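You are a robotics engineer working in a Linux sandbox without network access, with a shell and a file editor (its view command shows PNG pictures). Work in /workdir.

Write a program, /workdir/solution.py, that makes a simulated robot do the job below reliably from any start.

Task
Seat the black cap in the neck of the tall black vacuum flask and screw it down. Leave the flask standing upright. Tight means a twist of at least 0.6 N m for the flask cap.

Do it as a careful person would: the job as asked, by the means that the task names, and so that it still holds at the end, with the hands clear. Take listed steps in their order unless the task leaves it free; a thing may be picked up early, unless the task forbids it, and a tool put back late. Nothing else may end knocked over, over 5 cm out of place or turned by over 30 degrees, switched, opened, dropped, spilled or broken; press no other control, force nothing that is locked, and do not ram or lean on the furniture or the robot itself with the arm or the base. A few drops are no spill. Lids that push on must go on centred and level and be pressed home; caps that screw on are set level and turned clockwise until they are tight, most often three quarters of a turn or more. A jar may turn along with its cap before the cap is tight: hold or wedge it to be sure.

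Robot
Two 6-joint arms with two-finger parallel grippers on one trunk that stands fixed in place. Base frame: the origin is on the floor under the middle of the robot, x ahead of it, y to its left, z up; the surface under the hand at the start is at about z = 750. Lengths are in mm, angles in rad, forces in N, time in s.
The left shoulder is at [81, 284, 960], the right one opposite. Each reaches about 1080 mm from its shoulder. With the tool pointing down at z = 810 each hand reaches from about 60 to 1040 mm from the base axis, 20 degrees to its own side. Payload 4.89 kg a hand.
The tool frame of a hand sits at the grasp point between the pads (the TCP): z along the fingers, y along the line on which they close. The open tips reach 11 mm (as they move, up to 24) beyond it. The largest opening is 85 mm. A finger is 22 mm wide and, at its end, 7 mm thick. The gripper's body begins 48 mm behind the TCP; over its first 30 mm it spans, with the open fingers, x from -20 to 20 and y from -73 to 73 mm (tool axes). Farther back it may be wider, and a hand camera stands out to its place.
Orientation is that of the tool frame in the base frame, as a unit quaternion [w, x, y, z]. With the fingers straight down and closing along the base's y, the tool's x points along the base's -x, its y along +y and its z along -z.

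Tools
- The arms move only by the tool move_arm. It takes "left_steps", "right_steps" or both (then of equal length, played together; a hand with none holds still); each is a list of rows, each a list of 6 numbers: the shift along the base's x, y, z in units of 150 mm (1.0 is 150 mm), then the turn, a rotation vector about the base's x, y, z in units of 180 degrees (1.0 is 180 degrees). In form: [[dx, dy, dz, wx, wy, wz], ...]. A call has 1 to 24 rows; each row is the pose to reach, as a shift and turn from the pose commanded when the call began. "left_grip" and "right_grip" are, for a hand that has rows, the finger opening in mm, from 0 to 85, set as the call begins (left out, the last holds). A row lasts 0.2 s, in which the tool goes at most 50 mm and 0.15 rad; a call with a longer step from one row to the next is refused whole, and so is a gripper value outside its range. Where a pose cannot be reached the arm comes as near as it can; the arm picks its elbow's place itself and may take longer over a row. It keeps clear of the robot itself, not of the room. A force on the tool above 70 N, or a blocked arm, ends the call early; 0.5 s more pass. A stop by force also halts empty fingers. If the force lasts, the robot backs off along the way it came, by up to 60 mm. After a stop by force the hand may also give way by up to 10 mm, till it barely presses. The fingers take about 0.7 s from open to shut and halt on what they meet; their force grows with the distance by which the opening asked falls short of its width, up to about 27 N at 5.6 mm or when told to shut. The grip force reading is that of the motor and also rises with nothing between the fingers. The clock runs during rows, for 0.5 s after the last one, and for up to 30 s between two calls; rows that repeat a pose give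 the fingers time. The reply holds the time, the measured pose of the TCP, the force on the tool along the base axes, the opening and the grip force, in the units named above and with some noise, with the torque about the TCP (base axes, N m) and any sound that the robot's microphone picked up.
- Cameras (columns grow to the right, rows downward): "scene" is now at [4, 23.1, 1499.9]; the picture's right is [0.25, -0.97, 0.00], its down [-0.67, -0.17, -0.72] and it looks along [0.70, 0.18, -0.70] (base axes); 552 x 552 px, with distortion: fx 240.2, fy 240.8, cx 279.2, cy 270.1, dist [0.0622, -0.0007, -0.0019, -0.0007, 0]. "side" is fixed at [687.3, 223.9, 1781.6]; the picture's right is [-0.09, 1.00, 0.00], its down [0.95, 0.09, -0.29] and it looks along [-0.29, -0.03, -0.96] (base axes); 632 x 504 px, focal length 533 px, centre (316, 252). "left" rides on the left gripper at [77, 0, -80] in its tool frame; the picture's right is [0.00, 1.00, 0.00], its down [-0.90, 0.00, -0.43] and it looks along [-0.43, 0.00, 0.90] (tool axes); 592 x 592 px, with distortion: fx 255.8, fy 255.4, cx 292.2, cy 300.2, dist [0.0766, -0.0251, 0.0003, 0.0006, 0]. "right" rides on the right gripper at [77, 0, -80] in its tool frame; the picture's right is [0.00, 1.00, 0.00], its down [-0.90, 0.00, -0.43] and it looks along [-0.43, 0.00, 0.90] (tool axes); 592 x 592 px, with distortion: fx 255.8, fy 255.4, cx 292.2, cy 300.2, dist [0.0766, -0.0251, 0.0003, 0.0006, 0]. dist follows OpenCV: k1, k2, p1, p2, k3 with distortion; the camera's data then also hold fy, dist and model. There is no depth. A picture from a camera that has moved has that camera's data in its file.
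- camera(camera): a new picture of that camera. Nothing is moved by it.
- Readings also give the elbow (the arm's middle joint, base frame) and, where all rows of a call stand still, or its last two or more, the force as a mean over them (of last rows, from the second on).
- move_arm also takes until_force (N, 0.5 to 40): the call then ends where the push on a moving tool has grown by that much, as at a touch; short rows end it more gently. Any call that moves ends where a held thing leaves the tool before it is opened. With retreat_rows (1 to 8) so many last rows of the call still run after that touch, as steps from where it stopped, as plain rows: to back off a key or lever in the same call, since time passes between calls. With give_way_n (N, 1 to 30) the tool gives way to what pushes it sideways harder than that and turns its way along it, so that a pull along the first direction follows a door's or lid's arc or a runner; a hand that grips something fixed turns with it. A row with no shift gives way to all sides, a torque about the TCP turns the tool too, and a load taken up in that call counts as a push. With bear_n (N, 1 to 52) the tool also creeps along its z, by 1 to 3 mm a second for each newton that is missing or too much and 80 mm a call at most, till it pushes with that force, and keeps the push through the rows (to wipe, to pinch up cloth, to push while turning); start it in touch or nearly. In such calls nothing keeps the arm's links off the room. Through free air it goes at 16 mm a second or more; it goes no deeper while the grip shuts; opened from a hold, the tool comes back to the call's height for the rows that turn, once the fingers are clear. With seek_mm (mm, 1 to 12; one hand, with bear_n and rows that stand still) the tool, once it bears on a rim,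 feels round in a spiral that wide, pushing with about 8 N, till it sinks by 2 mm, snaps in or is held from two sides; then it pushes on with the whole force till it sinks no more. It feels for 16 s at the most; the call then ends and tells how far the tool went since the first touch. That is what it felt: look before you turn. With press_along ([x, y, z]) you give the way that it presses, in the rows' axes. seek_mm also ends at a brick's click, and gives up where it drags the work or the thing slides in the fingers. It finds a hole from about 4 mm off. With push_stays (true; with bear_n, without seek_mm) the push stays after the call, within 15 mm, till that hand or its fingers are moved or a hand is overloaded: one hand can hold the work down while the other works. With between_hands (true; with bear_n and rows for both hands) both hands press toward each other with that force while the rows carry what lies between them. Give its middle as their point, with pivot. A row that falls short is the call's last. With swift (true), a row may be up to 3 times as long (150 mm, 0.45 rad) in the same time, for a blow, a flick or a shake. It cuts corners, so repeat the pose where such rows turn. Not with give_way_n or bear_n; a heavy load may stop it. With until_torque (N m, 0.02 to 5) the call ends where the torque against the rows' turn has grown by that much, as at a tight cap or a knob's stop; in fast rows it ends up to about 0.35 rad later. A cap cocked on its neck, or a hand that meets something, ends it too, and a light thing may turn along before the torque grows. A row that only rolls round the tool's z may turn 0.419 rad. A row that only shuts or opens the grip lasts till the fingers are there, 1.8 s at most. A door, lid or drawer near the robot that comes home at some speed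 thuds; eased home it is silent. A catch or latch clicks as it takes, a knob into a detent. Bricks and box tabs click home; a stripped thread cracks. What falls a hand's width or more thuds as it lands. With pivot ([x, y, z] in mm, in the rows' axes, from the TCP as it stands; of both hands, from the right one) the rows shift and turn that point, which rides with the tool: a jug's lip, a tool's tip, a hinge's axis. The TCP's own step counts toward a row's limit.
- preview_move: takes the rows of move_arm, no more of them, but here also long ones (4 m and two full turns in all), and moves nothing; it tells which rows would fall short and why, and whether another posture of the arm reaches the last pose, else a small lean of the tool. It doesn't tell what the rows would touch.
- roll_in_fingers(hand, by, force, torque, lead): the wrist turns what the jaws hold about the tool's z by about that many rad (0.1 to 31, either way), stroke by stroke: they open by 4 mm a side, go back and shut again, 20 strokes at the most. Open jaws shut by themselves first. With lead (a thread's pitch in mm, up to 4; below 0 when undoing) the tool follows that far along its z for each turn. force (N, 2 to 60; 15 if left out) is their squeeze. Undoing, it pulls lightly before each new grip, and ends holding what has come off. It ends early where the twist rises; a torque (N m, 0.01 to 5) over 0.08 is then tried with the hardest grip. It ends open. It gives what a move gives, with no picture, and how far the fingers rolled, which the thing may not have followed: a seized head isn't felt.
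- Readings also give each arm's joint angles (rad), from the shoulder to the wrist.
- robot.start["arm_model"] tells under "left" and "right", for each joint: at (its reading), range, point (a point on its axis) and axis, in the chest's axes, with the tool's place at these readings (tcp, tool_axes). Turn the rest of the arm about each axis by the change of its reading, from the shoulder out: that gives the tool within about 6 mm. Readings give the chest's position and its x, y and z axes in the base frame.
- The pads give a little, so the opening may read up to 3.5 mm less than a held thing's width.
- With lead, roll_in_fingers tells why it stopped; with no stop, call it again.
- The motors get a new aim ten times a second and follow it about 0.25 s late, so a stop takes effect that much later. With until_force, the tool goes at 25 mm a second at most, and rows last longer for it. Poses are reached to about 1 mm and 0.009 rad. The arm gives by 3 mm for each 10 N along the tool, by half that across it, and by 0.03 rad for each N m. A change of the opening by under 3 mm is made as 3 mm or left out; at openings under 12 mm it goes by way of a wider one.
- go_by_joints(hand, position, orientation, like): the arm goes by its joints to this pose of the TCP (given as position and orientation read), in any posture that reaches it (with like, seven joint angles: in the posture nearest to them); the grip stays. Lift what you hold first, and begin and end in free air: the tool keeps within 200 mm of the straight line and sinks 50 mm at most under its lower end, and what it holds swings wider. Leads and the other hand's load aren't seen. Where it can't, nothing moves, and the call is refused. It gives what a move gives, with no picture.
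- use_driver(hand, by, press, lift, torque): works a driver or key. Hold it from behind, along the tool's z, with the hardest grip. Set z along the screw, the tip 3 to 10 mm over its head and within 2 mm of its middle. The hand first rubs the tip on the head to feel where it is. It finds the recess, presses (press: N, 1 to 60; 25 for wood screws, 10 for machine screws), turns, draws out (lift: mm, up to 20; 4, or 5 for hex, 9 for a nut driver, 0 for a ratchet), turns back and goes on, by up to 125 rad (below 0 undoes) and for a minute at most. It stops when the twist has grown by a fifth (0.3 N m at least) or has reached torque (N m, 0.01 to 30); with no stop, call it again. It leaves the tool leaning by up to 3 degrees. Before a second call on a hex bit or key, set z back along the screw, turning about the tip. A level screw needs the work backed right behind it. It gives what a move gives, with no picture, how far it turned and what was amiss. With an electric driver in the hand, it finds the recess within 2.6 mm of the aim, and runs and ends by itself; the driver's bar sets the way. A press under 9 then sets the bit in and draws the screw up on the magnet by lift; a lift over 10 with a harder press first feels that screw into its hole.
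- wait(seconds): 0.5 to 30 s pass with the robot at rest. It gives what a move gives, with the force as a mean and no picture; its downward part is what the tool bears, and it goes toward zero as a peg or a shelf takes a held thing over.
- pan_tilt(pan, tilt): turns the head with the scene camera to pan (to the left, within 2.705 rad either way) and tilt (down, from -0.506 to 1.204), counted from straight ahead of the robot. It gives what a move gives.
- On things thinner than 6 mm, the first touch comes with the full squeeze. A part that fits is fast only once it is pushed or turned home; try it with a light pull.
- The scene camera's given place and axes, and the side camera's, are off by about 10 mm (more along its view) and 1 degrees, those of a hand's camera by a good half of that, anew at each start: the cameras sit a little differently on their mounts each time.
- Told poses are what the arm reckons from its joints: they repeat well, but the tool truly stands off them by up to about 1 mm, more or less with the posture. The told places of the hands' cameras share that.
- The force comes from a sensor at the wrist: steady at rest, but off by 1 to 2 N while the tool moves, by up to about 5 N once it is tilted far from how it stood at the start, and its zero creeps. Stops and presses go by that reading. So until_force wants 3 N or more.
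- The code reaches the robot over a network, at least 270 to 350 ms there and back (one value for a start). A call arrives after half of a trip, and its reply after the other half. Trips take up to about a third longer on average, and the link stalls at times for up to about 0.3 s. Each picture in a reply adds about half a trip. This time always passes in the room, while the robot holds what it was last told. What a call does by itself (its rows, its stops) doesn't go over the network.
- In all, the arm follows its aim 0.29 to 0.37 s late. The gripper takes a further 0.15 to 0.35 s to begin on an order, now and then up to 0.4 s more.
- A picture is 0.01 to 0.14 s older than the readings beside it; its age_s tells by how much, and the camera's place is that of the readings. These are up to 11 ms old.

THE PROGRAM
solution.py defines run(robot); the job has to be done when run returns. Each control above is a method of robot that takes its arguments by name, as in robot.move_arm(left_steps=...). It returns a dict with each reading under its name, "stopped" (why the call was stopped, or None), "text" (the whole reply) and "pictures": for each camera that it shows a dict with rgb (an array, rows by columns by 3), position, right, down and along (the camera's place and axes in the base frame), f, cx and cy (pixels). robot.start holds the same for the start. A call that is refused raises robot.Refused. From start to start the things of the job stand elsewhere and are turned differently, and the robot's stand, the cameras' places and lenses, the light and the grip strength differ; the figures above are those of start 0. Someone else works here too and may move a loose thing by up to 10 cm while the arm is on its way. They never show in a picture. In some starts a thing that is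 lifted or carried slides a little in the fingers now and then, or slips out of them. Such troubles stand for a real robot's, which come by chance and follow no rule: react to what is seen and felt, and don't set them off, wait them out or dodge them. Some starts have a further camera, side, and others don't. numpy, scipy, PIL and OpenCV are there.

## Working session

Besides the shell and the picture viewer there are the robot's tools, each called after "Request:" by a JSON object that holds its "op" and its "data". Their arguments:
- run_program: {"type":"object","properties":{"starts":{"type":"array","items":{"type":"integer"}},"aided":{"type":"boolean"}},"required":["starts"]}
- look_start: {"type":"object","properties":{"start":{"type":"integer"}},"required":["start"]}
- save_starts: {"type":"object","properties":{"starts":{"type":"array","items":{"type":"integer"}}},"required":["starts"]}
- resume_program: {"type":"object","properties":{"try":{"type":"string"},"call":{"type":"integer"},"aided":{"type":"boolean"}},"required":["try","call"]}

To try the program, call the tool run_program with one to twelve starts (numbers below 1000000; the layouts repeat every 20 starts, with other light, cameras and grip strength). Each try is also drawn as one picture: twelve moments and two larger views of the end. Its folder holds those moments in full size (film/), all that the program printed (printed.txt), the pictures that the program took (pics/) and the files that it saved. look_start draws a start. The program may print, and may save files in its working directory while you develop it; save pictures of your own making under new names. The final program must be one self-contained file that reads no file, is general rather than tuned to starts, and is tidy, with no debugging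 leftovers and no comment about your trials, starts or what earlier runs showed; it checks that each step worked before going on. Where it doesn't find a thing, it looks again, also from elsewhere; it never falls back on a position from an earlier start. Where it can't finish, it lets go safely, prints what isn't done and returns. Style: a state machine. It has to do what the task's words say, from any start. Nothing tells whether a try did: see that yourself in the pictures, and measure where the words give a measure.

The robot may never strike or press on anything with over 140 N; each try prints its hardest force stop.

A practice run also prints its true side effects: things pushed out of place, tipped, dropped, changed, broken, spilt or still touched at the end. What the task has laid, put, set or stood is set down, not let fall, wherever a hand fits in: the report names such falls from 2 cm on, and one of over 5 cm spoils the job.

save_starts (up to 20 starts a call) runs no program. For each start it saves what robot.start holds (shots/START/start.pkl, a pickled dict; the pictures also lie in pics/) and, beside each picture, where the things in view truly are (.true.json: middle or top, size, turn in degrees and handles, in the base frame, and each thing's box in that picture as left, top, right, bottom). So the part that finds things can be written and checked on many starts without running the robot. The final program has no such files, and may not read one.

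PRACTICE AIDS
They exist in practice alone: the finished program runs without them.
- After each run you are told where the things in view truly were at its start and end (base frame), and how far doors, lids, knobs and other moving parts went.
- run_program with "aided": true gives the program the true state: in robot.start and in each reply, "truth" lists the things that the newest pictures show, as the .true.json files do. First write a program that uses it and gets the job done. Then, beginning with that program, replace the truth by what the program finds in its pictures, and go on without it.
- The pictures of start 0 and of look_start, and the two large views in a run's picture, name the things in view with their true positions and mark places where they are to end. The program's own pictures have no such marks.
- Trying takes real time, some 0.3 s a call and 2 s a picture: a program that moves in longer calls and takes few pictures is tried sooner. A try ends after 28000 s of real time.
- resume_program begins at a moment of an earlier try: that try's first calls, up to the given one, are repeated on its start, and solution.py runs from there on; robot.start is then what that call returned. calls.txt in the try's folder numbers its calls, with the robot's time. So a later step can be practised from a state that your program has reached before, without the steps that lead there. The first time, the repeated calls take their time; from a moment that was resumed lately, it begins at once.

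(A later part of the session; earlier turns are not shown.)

View /tmp/scene0.png

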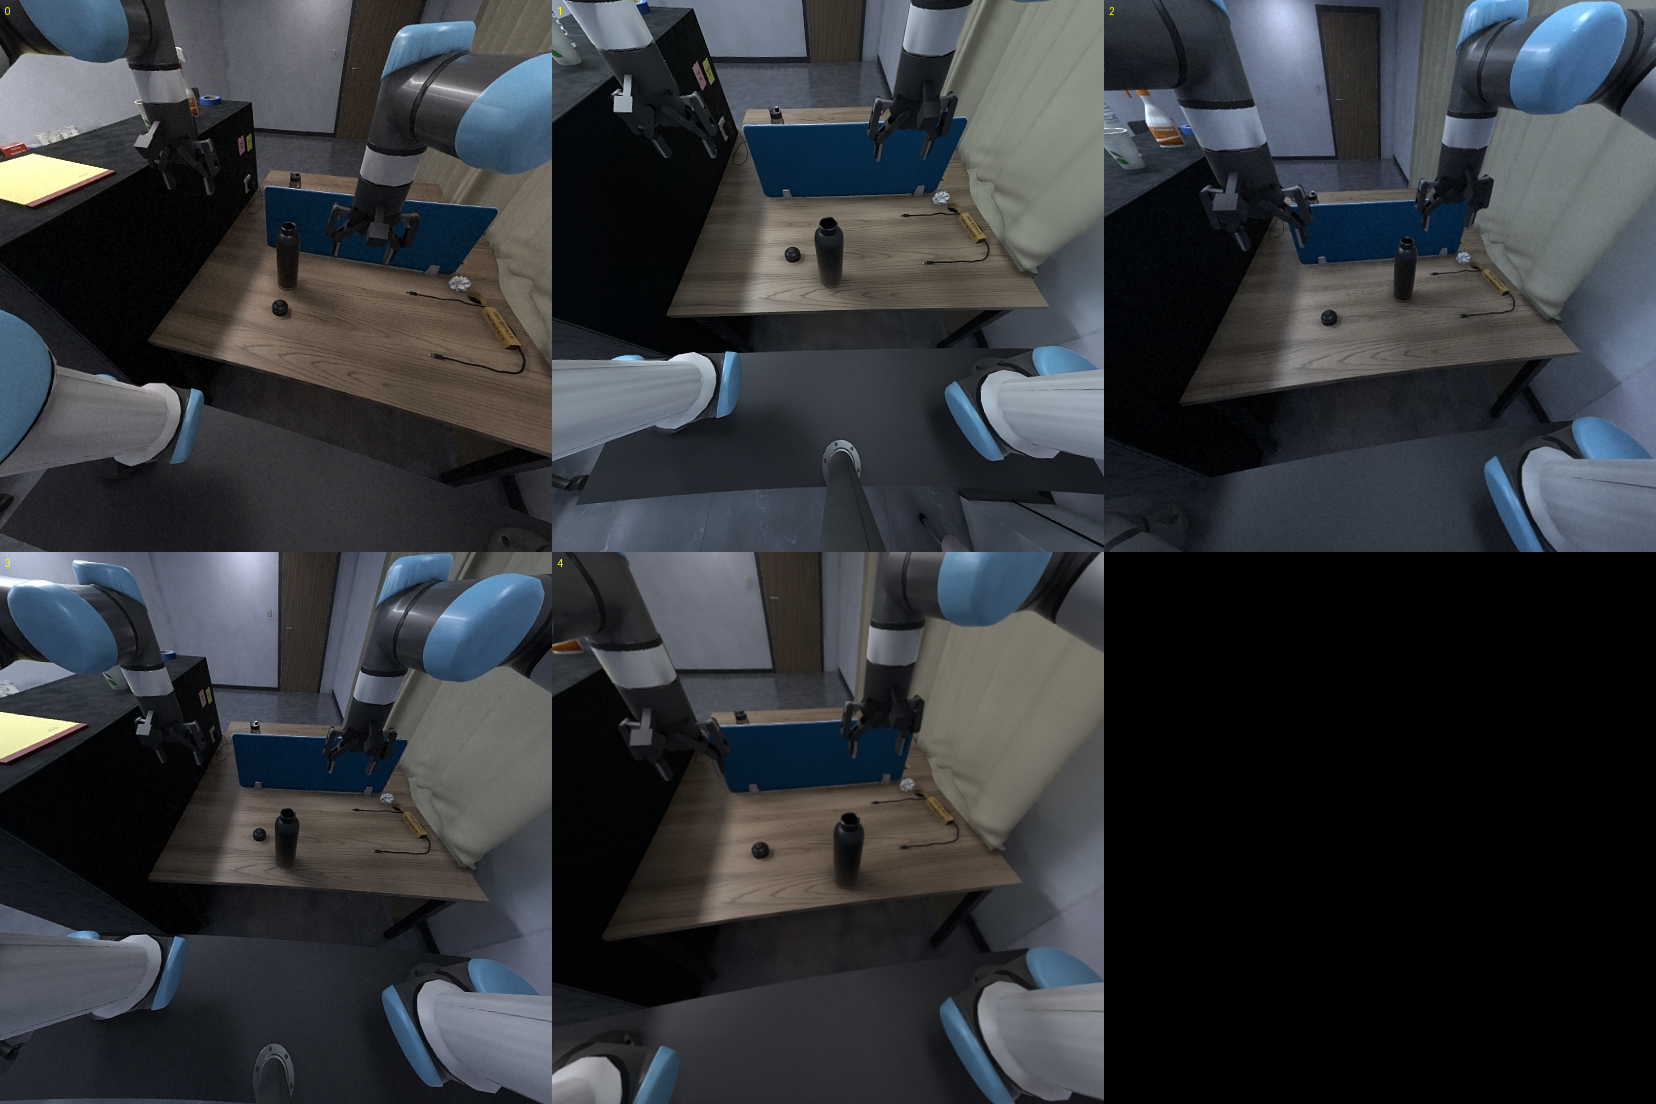

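View /tmp/scene1.png

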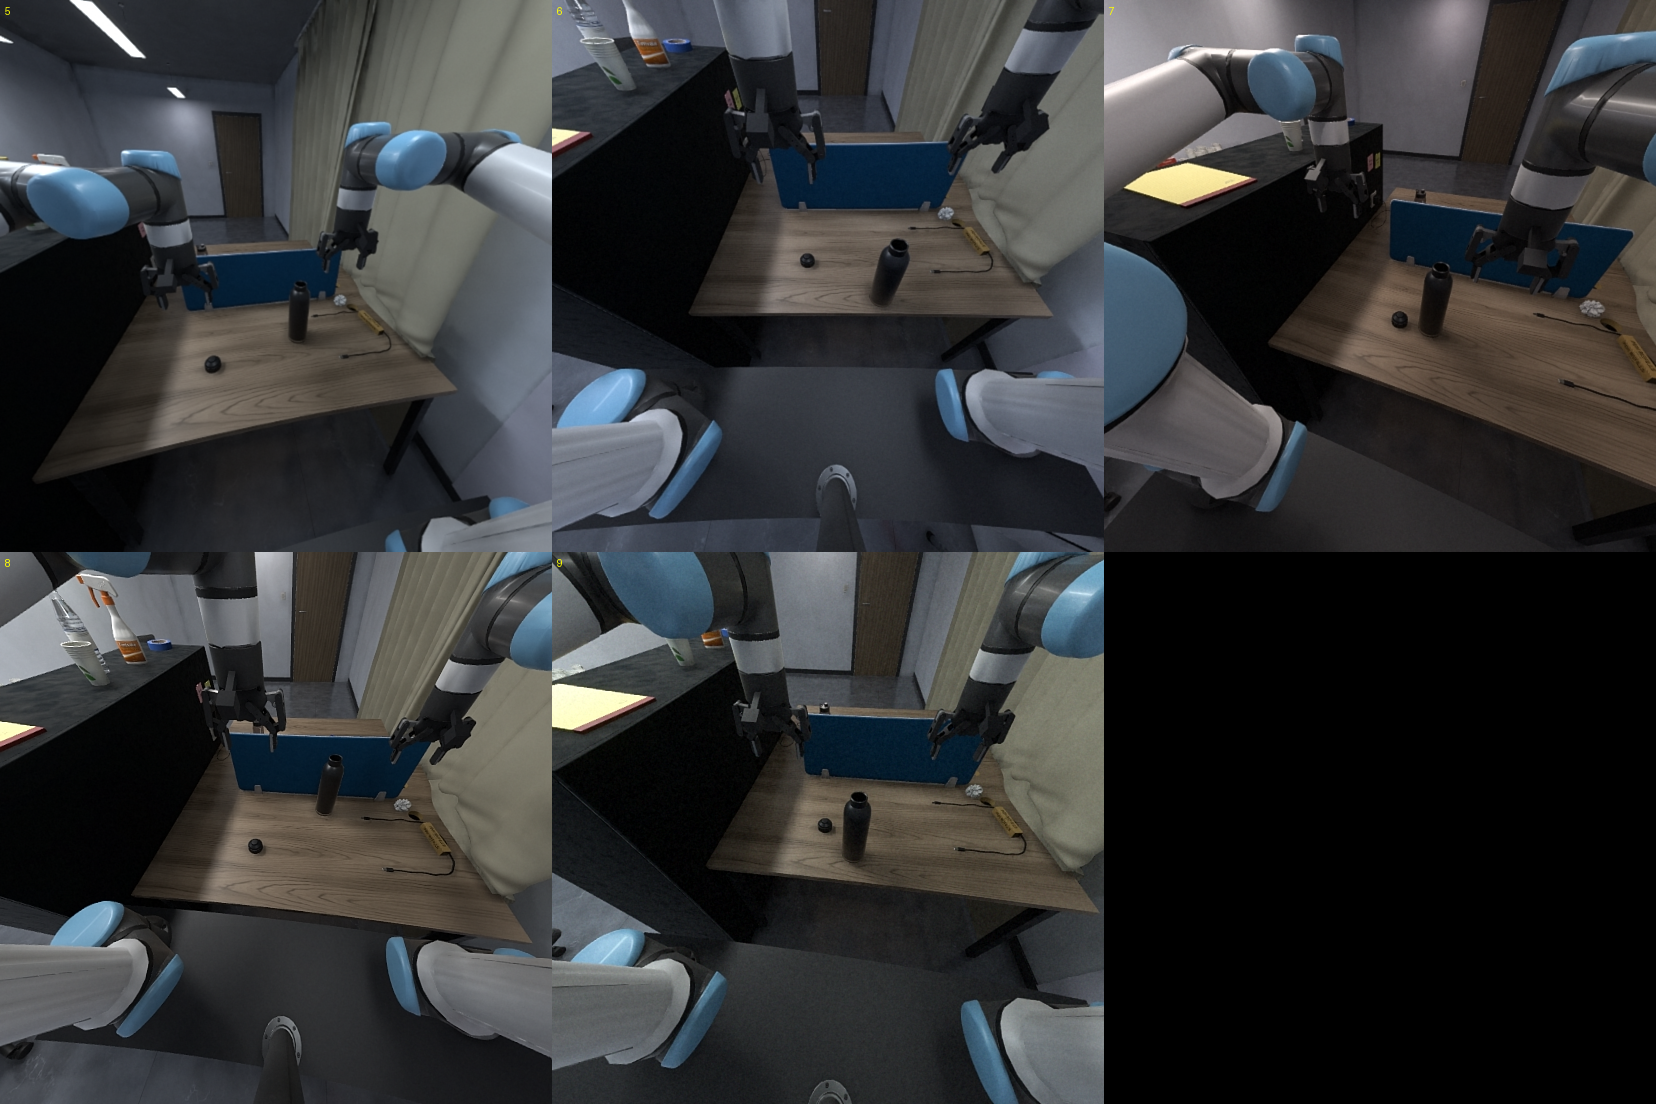

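View /tmp/scene2.png

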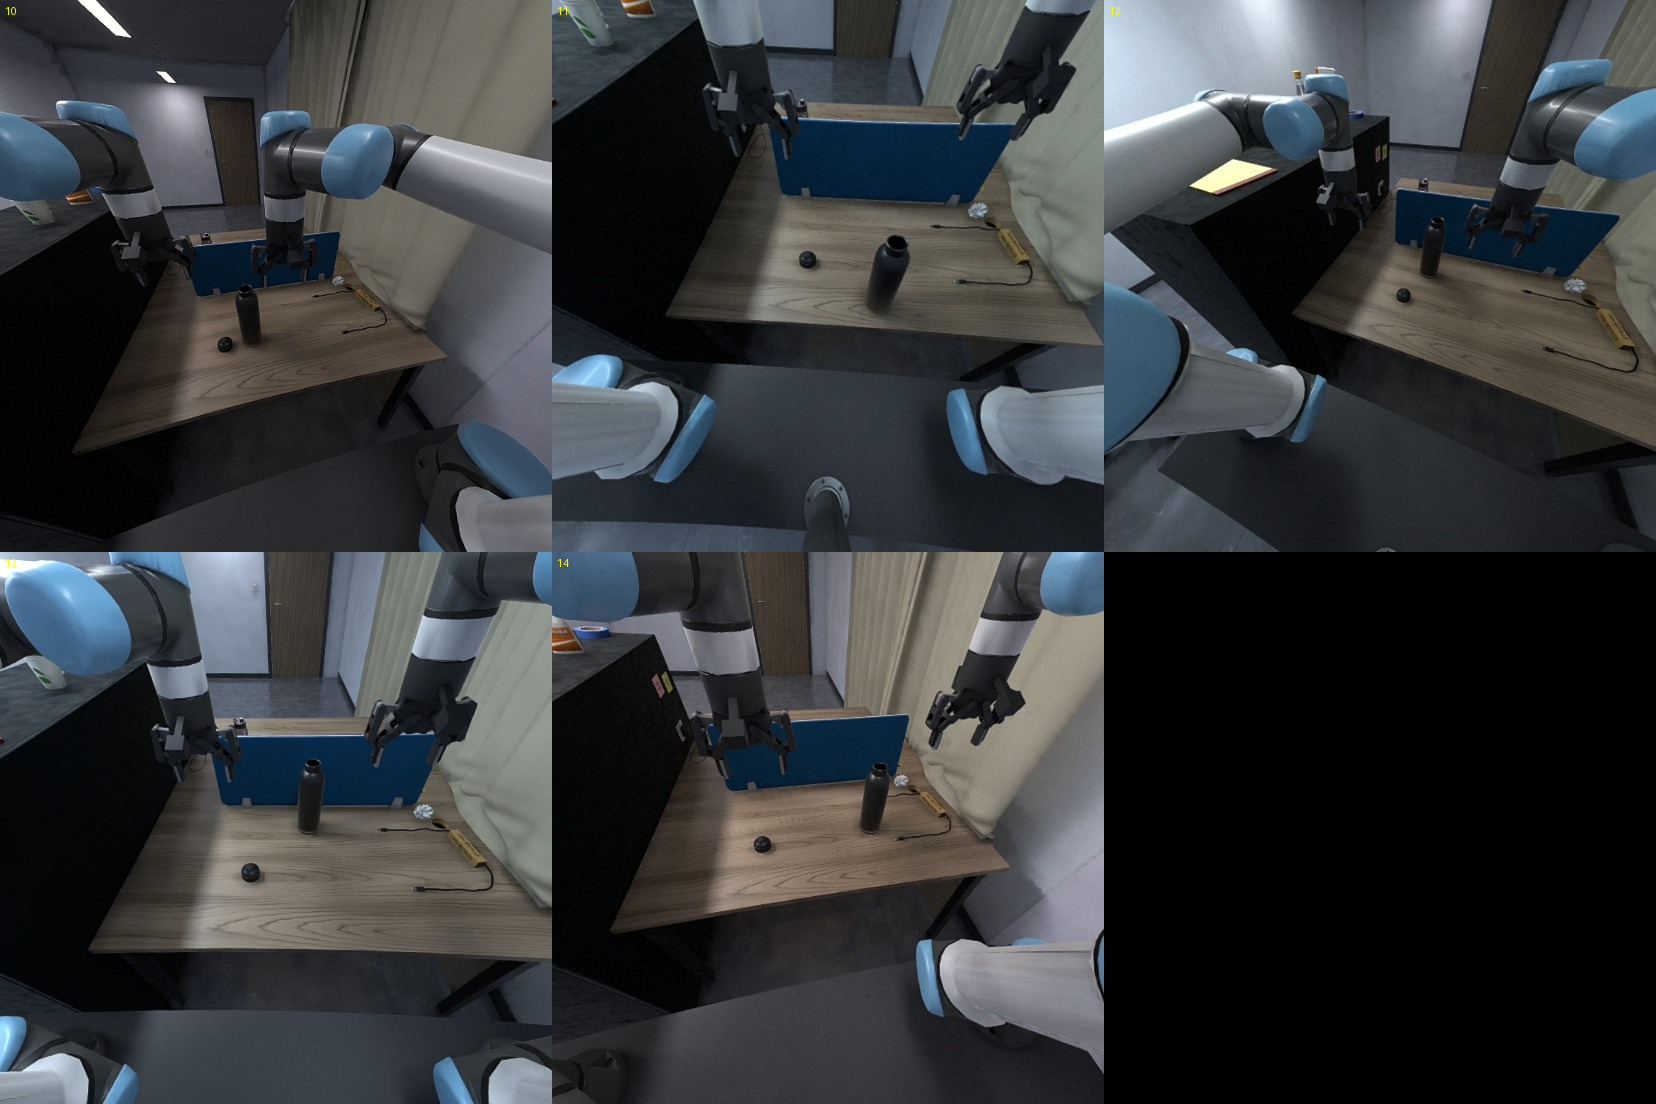

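View /tmp/scene3.png

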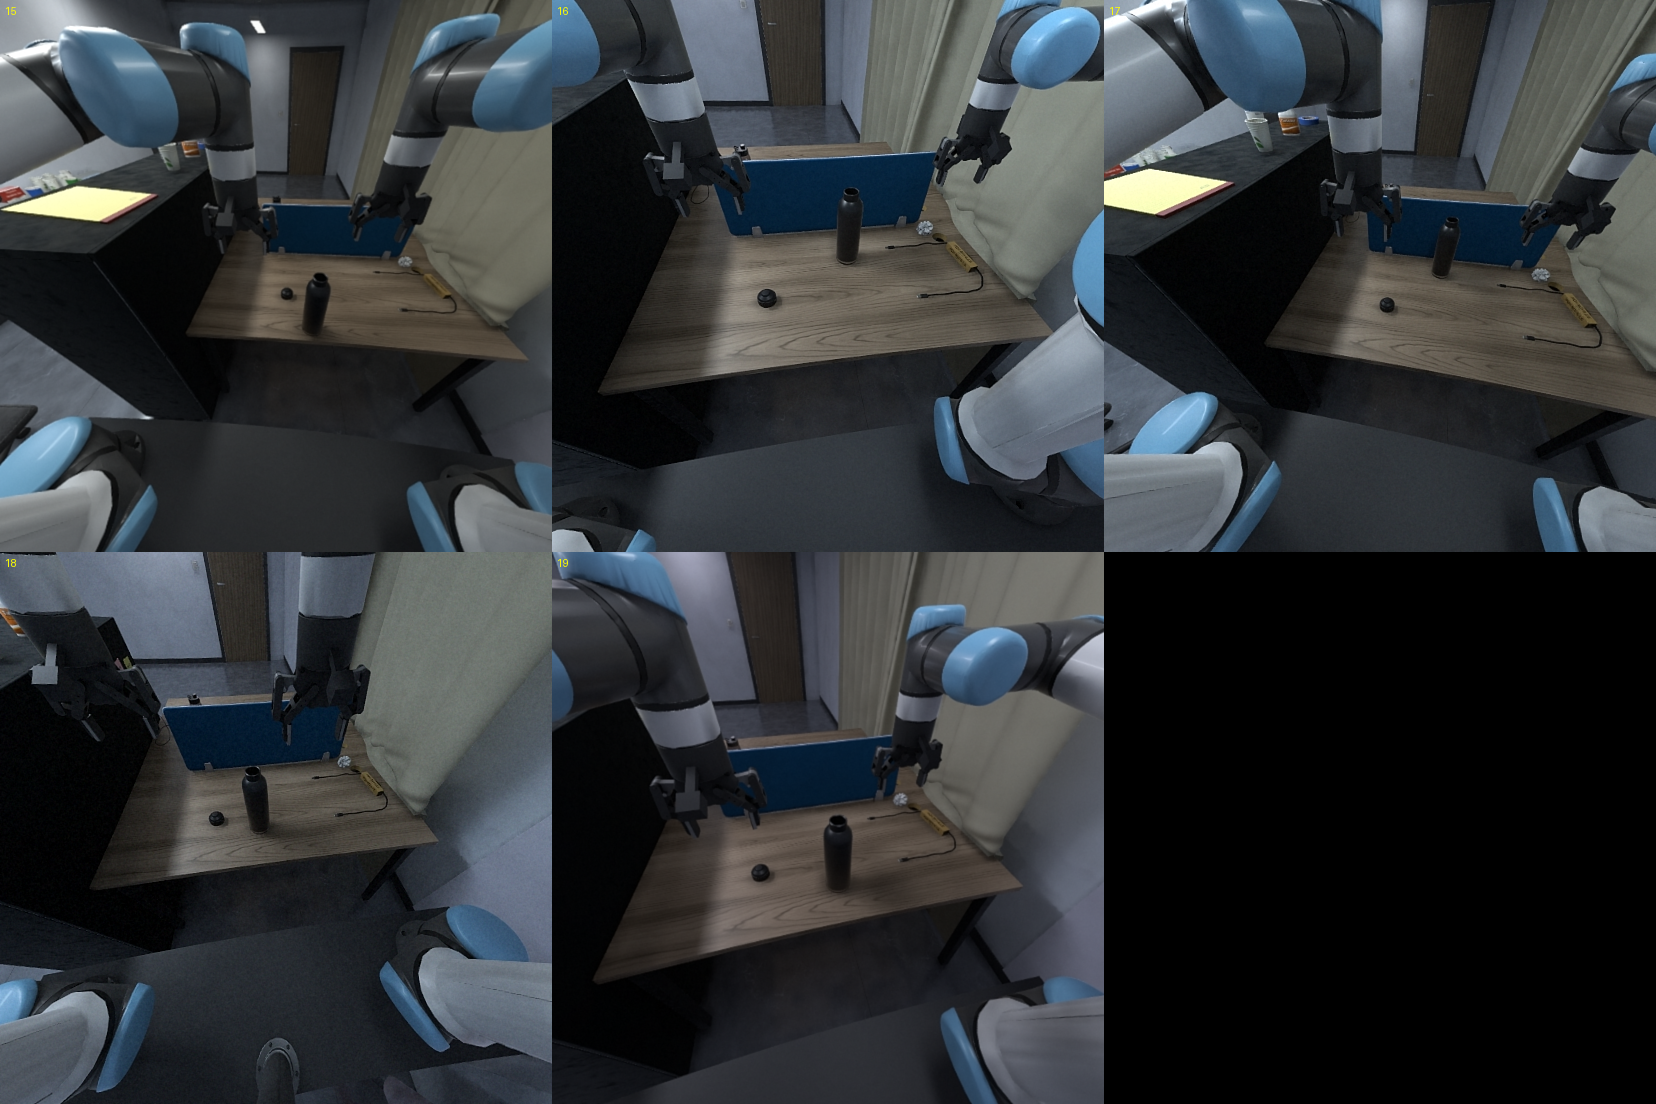

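```bash
cd /workdir; python3 -c "
from PIL import Image,ImageDraw
import json
W=Image.new('RGB',(1600,1000))
i=0
for s,c in [(1,'scene'),(11,'scene'),(6,'scene'),(3,'left'),(1,'left'),(1,'right'),(11,'right'),(9,'side')]:
    im=Image.open(f'shots/{s}/pics/000_{c}.png').convert('RGB')
    t=[t for t in json.load(open(f'shots/{s}/pics/000_{c}.true.json'))['things'] if t['name']=='vacuum flask'][0]
    b=t['box'];cx=(b[0]+b[2])//2;cy=(b[1]+b[3])//2; r=max(b[2]-b[0],b[3]-b[1])*0.7
    cr=im.crop((int(cx-r*0.8),int(cy-r),int(cx+r*0.8),int(cy+r))).resize((400,500),Image.LANCZOS).point(lambda v:255*(v/255)**0.6)
    W.paste(cr,(400*(i%4),500*(i//4)));i+=1
W.save('/tmp/a.png')
"
```

```text
(no output)
```

View /tmp/a.png

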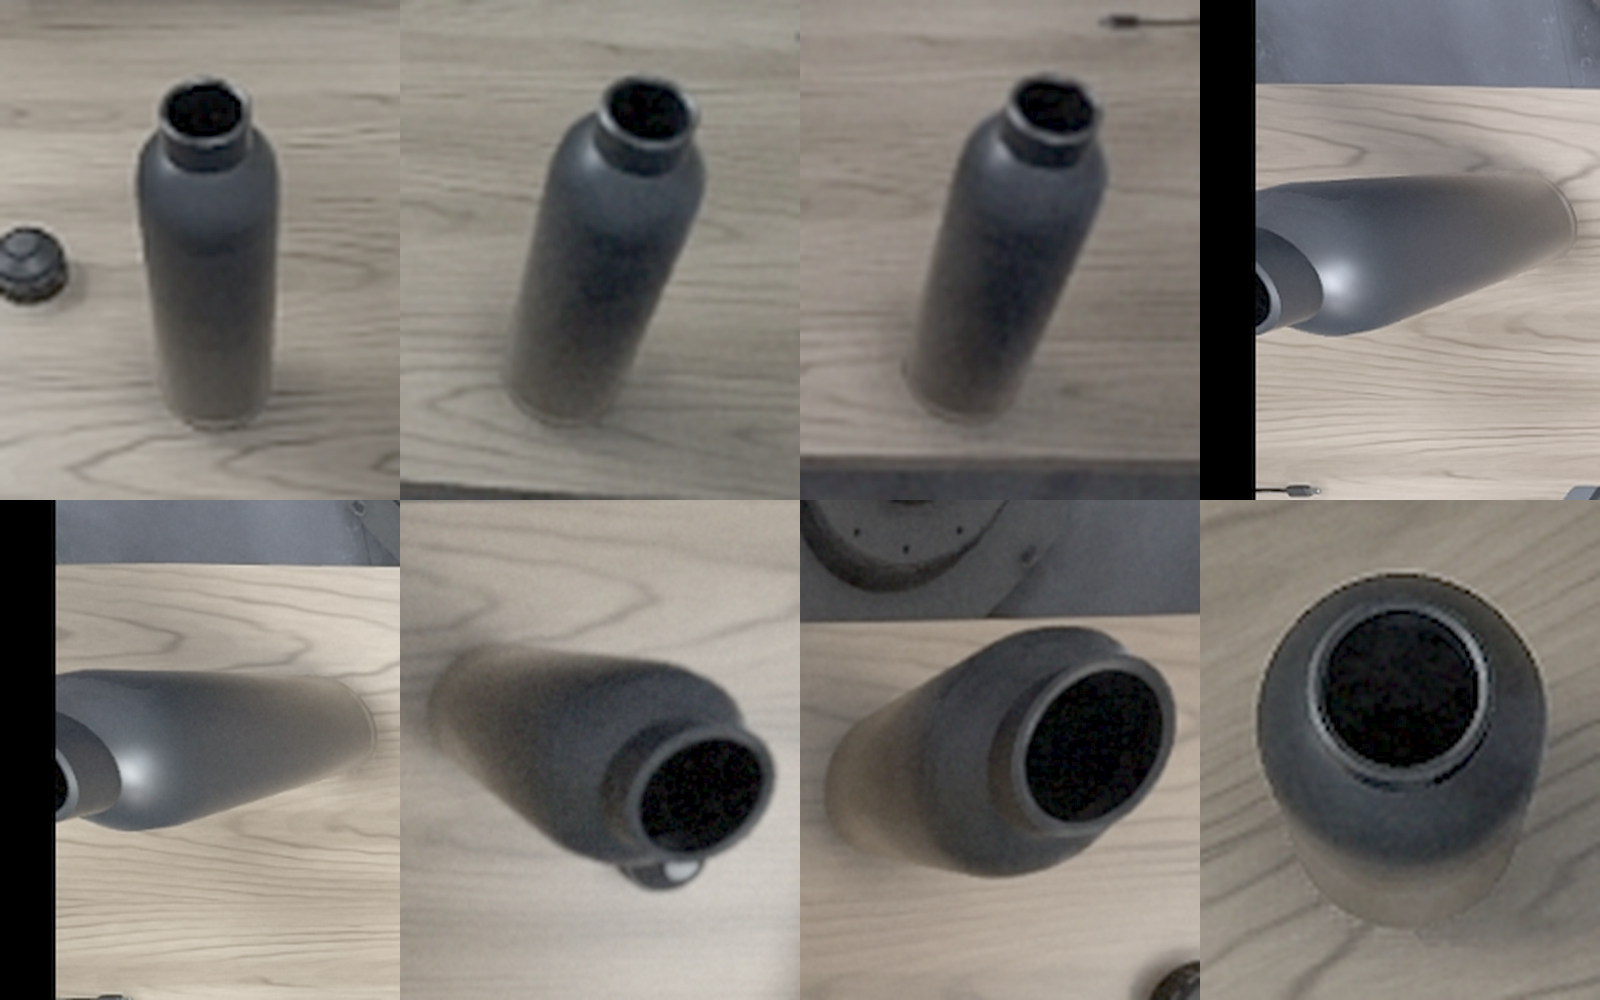

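Request:
{"op": "look_start", "data": {"start": 12}}

```text
time_s: 0.0
left_position: [463.2, 316.6, 1177.8]
left_orientation: [0.0, 0.0, 1.0, 0.0]
left_contact_force: [0.0, 0.0, 0.0]
left_wrist_torque: [0.0, 0.0, 0.0]
left_grip_width: 85.3
left_grip_force: 0.1
left_joint angles: [-0.077, -0.225, 0.0, 1.679, 1.454, 1.571, -0.077]
left_elbow: [-34.0, 406.1, 1374.1]
right_position: [469.9, -63.9, 1186.0]
right_orientation: [0.0, 0.0, 1.0, 0.0]
right_contact_force: [0.0, 0.0, 0.0]
right_wrist_torque: [0.0, 0.0, 0.0]
right_grip_width: 85.3
right_grip_force: 0.0
right_joint angles: [0.466, 0.087, 0.0, 1.37, 1.457, 1.571, 0.466]
right_elbow: [90.1, -397.0, 1383.0]
chest position: [0.1, 0.0, 960.0]
chest axes: [[1.0, 0.0, 0.0], [0.0, 1.0, 0.0], [0.0, 0.0, 1.0]]
head pan, tilt: [0.346, 0.756]
pictures: runs/002_start12/pics/000_scene.png, runs/002_start12/pics/000_right.png, runs/002_start12/pics/000_left.png, runs/002_start12/pics/000_side.png
```

View /workdir/runs/002_start12/pics/000_left.png

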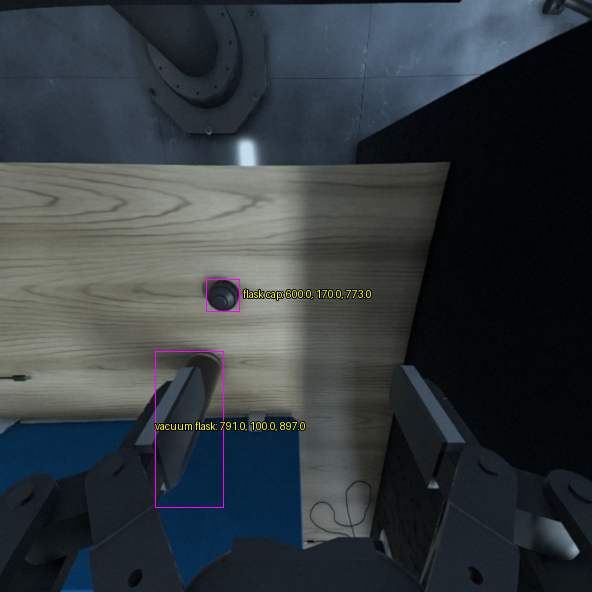

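View /workdir/runs/002_start12/pics/000_side.png

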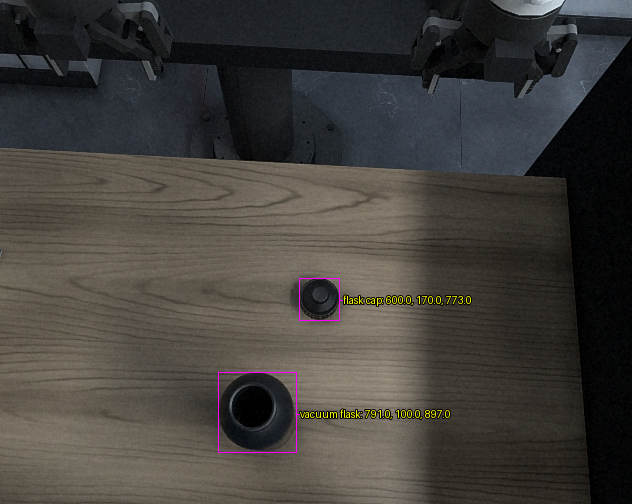

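```bash
mkdir -p /workdir/dev; cd /workdir; cat > dev/kin.py <<'EOF'
import numpy as np, pickle
from scipy.spatial.transform import Rotation as Rot
class Arm:
    def __init__(s,m,chest):
        s.at=np.array(m['at']);s.rng=np.array(m['range']);s.P=np.array(m['point'])+chest;s.A=np.array(m['axis'],float)
        s.tcp=np.array(m['tcp'])+chest;s.R=np.array(m['tool_axes']).T
    def fk(s,q):
        R=np.eye(3);t=np.zeros(3);P=[];A=[]
        for i in range(7):
            p=R@s.P[i]+t;a=R@s.A[i];P.append(p);A.append(a)
            n=np.linalg.norm(a)
            if n>0:
                D=Rot.from_rotvec(a/n*(q[i]-s.at[i])).as_matrix();R=D@R;t=D@(t-p)+p
        return R@s.tcp+t,R@s.R,np.array(P),np.array(A)
    def ik(s,p,R,q,it=60):
        q=np.array(q,float)
        for _ in range(it):
            t,Q,P,A=s.fk(q)
            e=np.r_[(p-t)/300,Rot.from_matrix(R@Q.T).as_rotvec()]
            if np.linalg.norm(e)<1e-4:break
            J=np.vstack([np.cross(A,t-P).T/300,A.T])
            d=J.T@np.linalg.solve(J@J.T+1e-3*np.eye(6),e)
            q=np.clip(q+d*min(1,0.3/np.abs(d).max()),s.rng[:,0],s.rng[:,1])
        return q,np.linalg.norm(e)
EOF
python3 - <<'EOF'
import sys; sys.path.insert(0,'dev')
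from kin import *
import json,cv2
np.set_printoptions(precision=1,suppress=True,linewidth=200)
d=pickle.load(open('shots/0/start.pkl','rb'))
for h in ('left','right'):
    a=Arm(d['arm_model'][h],np.array(d['chest position']))
    t,R,P,A=a.fk(np.zeros(7));print(h,t);print(P);print(A);print(R)
# cap places from the side camera
for s in range(20):
    d=pickle.load(open(f'shots/{s}/start.pkl','rb'))
    print(s,{c:(p['rgb'].shape,p['f'],p.get('model'),np.round(p['position']).tolist(), np.round(p['along'],2).tolist()) for c,p in d['pictures'].items() if c in('scene','side')}, d['pictures']['left']['f'], d['pictures']['left']['rgb'].shape)
EOF
```

```text
left [ 160.    43.9 1776.9]
[[  60.1  420.   959.9]
 [  60.1  282.   959.9]
 [  60.1  282.   959.9]
 [  60.1  413.  1384.9]
 [  60.   412.9 1776.9]
 [  60.   286.  1776.9]
 [ 160.1  186.  1776.9]]
[[ 0.  0. -1.]
 [ 0.  1.  0.]
 [ 0.  0.  0.]
 [ 0.  1.  0.]
 [-0. -1. -0.]
 [ 1. -0.  0.]
 [ 0.  1.  0.]]
[[-1.  0. -0.]
 [ 0.  0. -1.]
 [-0. -1. -0.]]
right [ 160.1  -44.  1776.9]
[[  60.1 -420.   959.9]
 [  60.1 -282.   959.9]
 [  60.1 -282.   959.9]
 [  60.1 -413.  1384.9]
 [  60.1 -412.9 1776.9]
 [  60.1 -286.  1776.9]
 [ 160.1 -186.1 1776.9]]
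[[ 0.  0.  1.]
 [ 0.  1.  0.]
 [ 0.  0.  0.]
 [ 0.  1.  0.]
 [-0. -1. -0.]
 [-1.  0. -0.]
 [ 0.  1.  0.]]
[[-1. -0.  0.]
 [ 0. -0.  1.]
 [-0.  1.  0.]]
0 {'scene': ((552, 552, 3), 240.2, 'radial', [4.0, 23.0, 1500.0], [0.7, 0.18, -0.7]), 'side': ((504, 632, 3), 533.4, None, [687.0, 224.0, 1782.0], [-0.29, -0.03, -0.96])} 255.8 (592, 592, 3)
1 {'scene': ((552, 552, 3), 221.3, 'radial', [-7.0, -0.0, 1481.0], [0.55, -0.0, -0.83]), 'side': ((504, 632, 3), 692.4, None, [508.0, 55.0, 1794.0], [-0.23, 0.03, -0.97])} 255.8 (592, 592, 3)
2 {'scene': ((552, 552, 3), 229.6, 'radial', [8.0, -12.0, 1504.0], [0.74, -0.09, -0.66]), 'side': ((504, 632, 3), 569.9, None, [632.0, -94.0, 1831.0], [-0.16, 0.03, -0.99])} 255.8 (592, 592, 3)
3 {'scene': ((552, 552, 3), 200.2, 'radial', [5.0, 4.0, 1497.0], [0.69, 0.03, -0.72]), 'side': ((504, 632, 3), 648.1, None, [246.0, -97.0, 1766.0], [0.28, 0.19, -0.94])} 255.8 (592, 592, 3)
4 {'scene': ((552, 552, 3), 242.1, 'radial', [4.0, -12.0, 1496.0], [0.68, -0.09, -0.73]), 'side': ((504, 632, 3), 692.4, None, [478.0, -1.0, 1846.0], [-0.14, 0.03, -0.99])} 255.8 (592, 592, 3)
5 {'scene': ((552, 552, 3), 216.5, 'radial', [16.0, -21.0, 1525.0], [0.85, -0.17, -0.49]), 'side': ((504, 632, 3), 515.9, None, [817.0, -285.0, 1764.0], [-0.3, 0.2, -0.93])} 255.8 (592, 592, 3)
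6 {'scene': ((552, 552, 3), 214.5, 'radial', [-2.0, 1.0, 1487.0], [0.61, 0.01, -0.79]), 'side': ((504, 632, 3), 692.4, None, [113.0, -127.0, 1811.0], [0.35, 0.04, -0.94])} 255.8 (592, 592, 3)
7 {'scene': ((552, 552, 3), 244.8, 'radial', [5.0, 32.0, 1507.0], [0.73, 0.26, -0.64]), 'side': ((504, 632, 3), 692.4, None, [697.0, -7.0, 1741.0], [-0.26, 0.17, -0.95])} 255.8 (592, 592, 3)
8 {'scene': ((552, 552, 3), 196.0, 'radial', [-0.0, 10.0, 1490.0], [0.63, 0.07, -0.77]), 'side': ((504, 632, 3), 540.4, None, [663.0, -137.0, 1854.0], [-0.17, 0.13, -0.98])} 255.8 (592, 592, 3)
9 {'scene': ((552, 552, 3), 226.6, 'radial', [3.0, 11.0, 1495.0], [0.67, 0.08, -0.74]), 'side': ((504, 632, 3), 692.4, None, [402.0, 34.0, 1826.0], [0.06, -0.03, -1.0])} 255.8 (592, 592, 3)
10 {'scene': ((552, 552, 3), 197.9, 'radial', [12.0, -22.0, 1516.0], [0.81, -0.18, -0.56]), 'side': ((504, 632, 3), 692.4, None, [649.0, -95.0, 1733.0], [-0.24, 0.19, -0.95])} 255.8 (592, 592, 3)
11 {'scene': ((552, 552, 3), 249.4, 'radial', [-3.0, 6.0, 1486.0], [0.6, 0.04, -0.8]), 'side': ((504, 632, 3), 625.4, None, [306.0, -140.0, 1844.0], [0.09, 0.06, -0.99])} 255.8 (592, 592, 3)
12 {'scene': ((552, 552, 3), 214.8, 'radial', [2.0, 32.0, 1501.0], [0.68, 0.25, -0.69]), 'side': ((504, 632, 3), 637.3, None, [844.0, 160.0, 1759.0], [-0.31, -0.02, -0.95])} 255.8 (592, 592, 3)
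13 {'scene': ((552, 552, 3), 265.6, 'radial', [8.0, 3.0, 1503.0], [0.74, 0.02, -0.67]), 'side': ((504, 632, 3), 591.0, None, [701.0, -38.0, 1810.0], [-0.17, -0.06, -0.98])} 255.8 (592, 592, 3)
14 {'scene': ((552, 552, 3), 248.9, 'radial', [4.0, -17.0, 1499.0], [0.7, -0.13, -0.71]), 'side': ((504, 632, 3), 692.4, None, [791.0, -319.0, 2166.0], [-0.19, 0.18, -0.96])} 255.8 (592, 592, 3)
15 {'scene': ((552, 552, 3), 199.0, 'radial', [10.0, 7.0, 1506.0], [0.76, 0.06, -0.64]), 'side': ((504, 632, 3), 692.4, None, [553.0, -41.0, 1819.0], [-0.12, 0.05, -0.99])} 255.8 (592, 592, 3)
16 {'scene': ((552, 552, 3), 266.9, 'radial', [4.0, -10.0, 1496.0], [0.69, -0.08, -0.72]), 'side': ((504, 632, 3), 546.6, None, [690.0, -162.0, 1870.0], [-0.11, 0.12, -0.99])} 255.8 (592, 592, 3)
17 {'scene': ((552, 552, 3), 225.9, 'radial', [6.0, 18.0, 1502.0], [0.72, 0.14, -0.68]), 'side': ((504, 632, 3), 482.6, None, [747.0, -131.0, 1880.0], [-0.21, 0.05, -0.98])} 255.8 (592, 592, 3)
18 {'scene': ((552, 552, 3), 213.5, 'radial', [-2.0, -13.0, 1488.0], [0.62, -0.1, -0.78]), 'side': ((504, 632, 3), 692.4, None, [757.0, -78.0, 1754.0], [-0.4, 0.13, -0.91])} 255.8 (592, 592, 3)
19 {'scene': ((552, 552, 3), 248.4, 'radial', [7.0, -20.0, 1504.0], [0.73, -0.15, -0.66]), 'side': ((504, 632, 3), 692.4, None, [617.0, -206.0, 1818.0], [-0.17, 0.22, -0.96])} 255.8 (592, 592, 3)
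```

```bash
cd /workdir; cat > dev/base.py <<'EOF'
import numpy as np, cv2, pickle
from scipy.spatial.transform import Rotation as Rot
np.set_printoptions(precision=2,suppress=True,linewidth=200)
def q2R(q): return Rot.from_quat([q[1],q[2],q[3],q[0]]).as_matrix()
def Rz(a): return Rot.from_rotvec([0,0,a]).as_matrix()
def Ry(a): return Rot.from_rotvec([0,a,0]).as_matrix()
DOWN=np.diag([-1.,1,-1])
def pose(yaw,pitch=0.): return Rz(yaw)@Ry(-pitch)@DOWN
class B:
    def __init__(s,robot):
        s.r=robot; s.last=robot.start; s.n=0
        s.cmd={h:(np.array(s.last[h+'_position']),q2R(s.last[h+'_orientation'])) for h in('left','right')}
    def take(s,r,tag='',verbose=False):
        s.last=r
        print('--',tag,'t',r['time_s'],'stopped',r['stopped'],list(r.get('pictures',{})))
        if verbose: print(r['text'])
        return r
    def show(s,h):
        r=s.last
        print('   ',h,r[h+'_position'],r[h+'_orientation'],'F',r[h+'_contact_force'],'T',r[h+'_wrist_torque'],'w',r[h+'_grip_width'],'gf',r[h+'_grip_force'],'q',r[h+'_joint angles'])
    def sync(s,h):
        s.cmd[h]=(np.array(s.last[h+'_position']),q2R(s.last[h+'_orientation']))
    def go(s,h,p,R=None,grip=None,step=45,astep=0.13,hold=0,verbose=False,**kw):
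        while True:
            p0,R0=s.cmd[h]; R1=R0 if R is None else R
            d=np.array(p,float)-p0; w=Rot.from_matrix(R1@R0.T).as_rotvec()
            n=max(1,int(np.ceil(max(np.linalg.norm(d)/step,np.linalg.norm(w)/astep))))
            m=min(n,24-hold)
            rows=[list(np.r_[d*k/n/150,w*k/n/np.pi]) for k in range(1,m+1)]
            rows+= [rows[-1]]*hold
            a={h+'_steps':[[float(x) for x in r] for r in rows]}
            if grip is not None:a[h+'_grip']=grip
            r=s.take(s.r.move_arm(**a,**kw),'go '+h,verbose)
            s.cmd[h]=(p0+d*m/n,Rot.from_rotvec(w*m/n).as_matrix()@R0)
            s.show(h)
            if r['stopped']: s.sync(h); return r
            if m==n:return r
    def pic(s,c,name):
        r=s.r.camera(camera=c); p=r['pictures'][c]
        pickle.dump({'pic':p,'truth':r.get('truth')},open(name+'.pkl','wb'))
        return r
EOF
cat dev/base.py > solution.py; cat >> solution.py <<'EOF'
def run(robot):
    b=B(robot)
    print(robot.start.get('truth'))
    r=b.go('left',[570,180,1000],pose(0),verbose=True)
    print(r.keys()); print(r.get('truth'))
    r=b.pic('left','cap_top1'); print(r.keys(),r['text'],r.get('truth'))
    cap=[t for t in r['truth'] if t['name']=='flask cap'][0]['centre']
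    b.go('left',[cap[0],cap[1],880],pose(0)); b.pic('left','cap_top2')
    b.go('left',[cap[0],cap[1],825],pose(0)); b.pic('left','cap_top3')
    b.go('left',[cap[0],cap[1],1150],pose(0))
    b.go('left',[692,175,1150],pose(0)); b.pic('left','fl_top1')
    b.go('left',[692,175,1090],pose(0)); b.pic('left','fl_top2')
    b.go('left',[692,175,1150],pose(0))
    b.go('left',[450,340,1280],pose(0))
    th=np.radians(50);u=np.array([np.cos(th),np.sin(th),0])
    F=np.array([692,175,1030.])
    b.go('right',F-u*150+[0,0,120],pose(th,np.pi/2),verbose=True); b.pic('right','fl_side0')
    b.go('right',F-u*100+[0,0,90],pose(th,np.pi/2)); b.pic('right','fl_side1')
    b.go('right',F-u*70+[0,0,50],pose(th,np.pi/2)); b.pic('right','fl_side2')
    b.go('right',F-u*70,pose(th,np.pi/2)); b.pic('right','fl_side3')
    b.pic('scene','sc');b.pic('side','sd')
EOF
```

```text
(no output)
```

Request:
{"op": "run_program", "data": {"starts": [0], "aided": true}}

```text
start 0: the program ran to its end; ended at 28 s after 23 calls; force stops 0; side effects: none; picture: runs/003_start0/film.png
truly, at the start (base frame, mm): vacuum flask middle [692.0, 175.0, 897.0], turned 32.0 degrees; large notepad middle [450.0, 790.0, 1236.0], turned 174.0 degrees
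truly, at the end (base frame, mm): vacuum flask middle [692.0, 175.0, 897.0], turned 32.0 degrees; flask cap middle [550.0, 170.0, 773.0], turned 90.0 degrees
] w 85.2 gf 0.0 q [0.225, 0.096, 0.0, 1.452, 1.55, 1.571, 0.229]
-- go left t 11.1 stopped None []
    left [691.7, 175.1, 1149.7] [-0.001, -0.002, 1.0, 0.0] F [-0.5, -0.2, 0.1] T [0.01, -0.09, -0.02] w 85.2 gf 0.1 q [0.171, 0.426, 0.0, 1.03, 1.454, 1.571, 0.173]
-- go left t 12.9 stopped None []
    left [692.2, 175.2, 1090.1] [-0.001, -0.002, 1.0, 0.0] F [-0.4, -0.3, 0.2] T [0.04, -0.07, 0.0] w 85.2 gf 0.1 q [0.171, 0.421, 0.0, 1.192, 1.609, 1.571, 0.173]
-- go left t 14.7 stopped None []
    left [692.3, 175.2, 1149.8] [0.0, -0.002, 1.0, 0.0] F [0.0, -0.3, -0.2] T [0.04, -0.01, -0.03] w 85.2 gf 0.1 q [0.171, 0.424, 0.0, 1.033, 1.457, 1.571, 0.173]
-- go left t 17.2 stopped None []
    left [449.7, 340.0, 1279.8] [0.002, -0.002, 1.0, -0.001] F [0.0, -0.6, -0.3] T [0.1, 0.0, -0.03] w 85.2 gf 0.0 q [-0.143, -0.213, 0.0, 1.401, 1.19, 1.567, -0.14]
-- go right t 20.9 stopped None []
time_s: 20.9
left_position: [450.2, 339.9, 1280.0]
left_orientation: [0.0, -0.002, 1.0, 0.0]
left_contact_force: [0.1, -0.2, -0.4]
left_wrist_torque: [0.04, -0.01, -0.01]
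left_grip_width: 85.2
left_grip_force: 0.0
left_joint angles: [-0.141, -0.211, 0.0, 1.398, 1.189, 1.571, -0.138]
left_elbow: [-26.9, 401.2, 1376.0]
right_position: [595.8, 59.6, 1149.9]
right_orientation: [0.639, -0.299, 0.642, 0.3]
right_contact_force: [-1.2, -1.5, -1.1]
right_wrist_torque: [0.29, -0.13, 0.09]
right_grip_width: 85.2
right_grip_force: 0.0
right_joint angles: [0.375, 0.475, 0.0, 1.918, 3.96, 1.072, 0.0]
right_elbow: [238.2, -342.2, 1338.0]
right joints allow a turn about the tool's z of: [2.967, -2.967]
chest position: [0.2, 0.0, 959.9]
chest axes: [[1.0, 0.0001, -0.0001], [-0.0001, 1.0, 0.0], [0.0001, 0.0, 1.0]]
head pan, tilt: [0.251, 0.77]
    right [595.8, 59.6, 1149.9] [0.639, -0.299, 0.642, 0.3] F [-1.2, -1.5, -1.1] T [0.29, -0.13, 0.09] w 85.2 gf 0.0 q [0.375, 0.475, 0.0, 1.918, 3.96, 1.072, 0.0]
-- go right t 22.7 stopped None []
    right [628.0, 98.3, 1119.8] [0.64, -0.299, 0.641, 0.3] F [-1.3, -1.8, -1.7] T [0.34, -0.2, 0.1] w 85.2 gf 0.1 q [0.422, 0.616, 0.0, 1.775, 3.962, 1.117, 0.002]
-- go right t 24.5 stopped None []
    right [647.1, 121.3, 1080.2] [0.64, -0.299, 0.641, 0.3] F [-1.2, -0.9, -1.2] T [0.27, -0.15, 0.06] w 85.2 gf 0.2 q [0.445, 0.735, 0.0, 1.688, 3.993, 1.141, 0.002]
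-- go right t 26.3 stopped None []
    right [646.6, 121.2, 1030.6] [0.64, -0.299, 0.64, 0.301] F [-0.6, -2.3, -1.7] T [0.31, -0.19, 0.23] w 85.2 gf 0.1 q [0.447, 0.827, 0.0, 1.688, 4.086, 1.141, 0.003]
```

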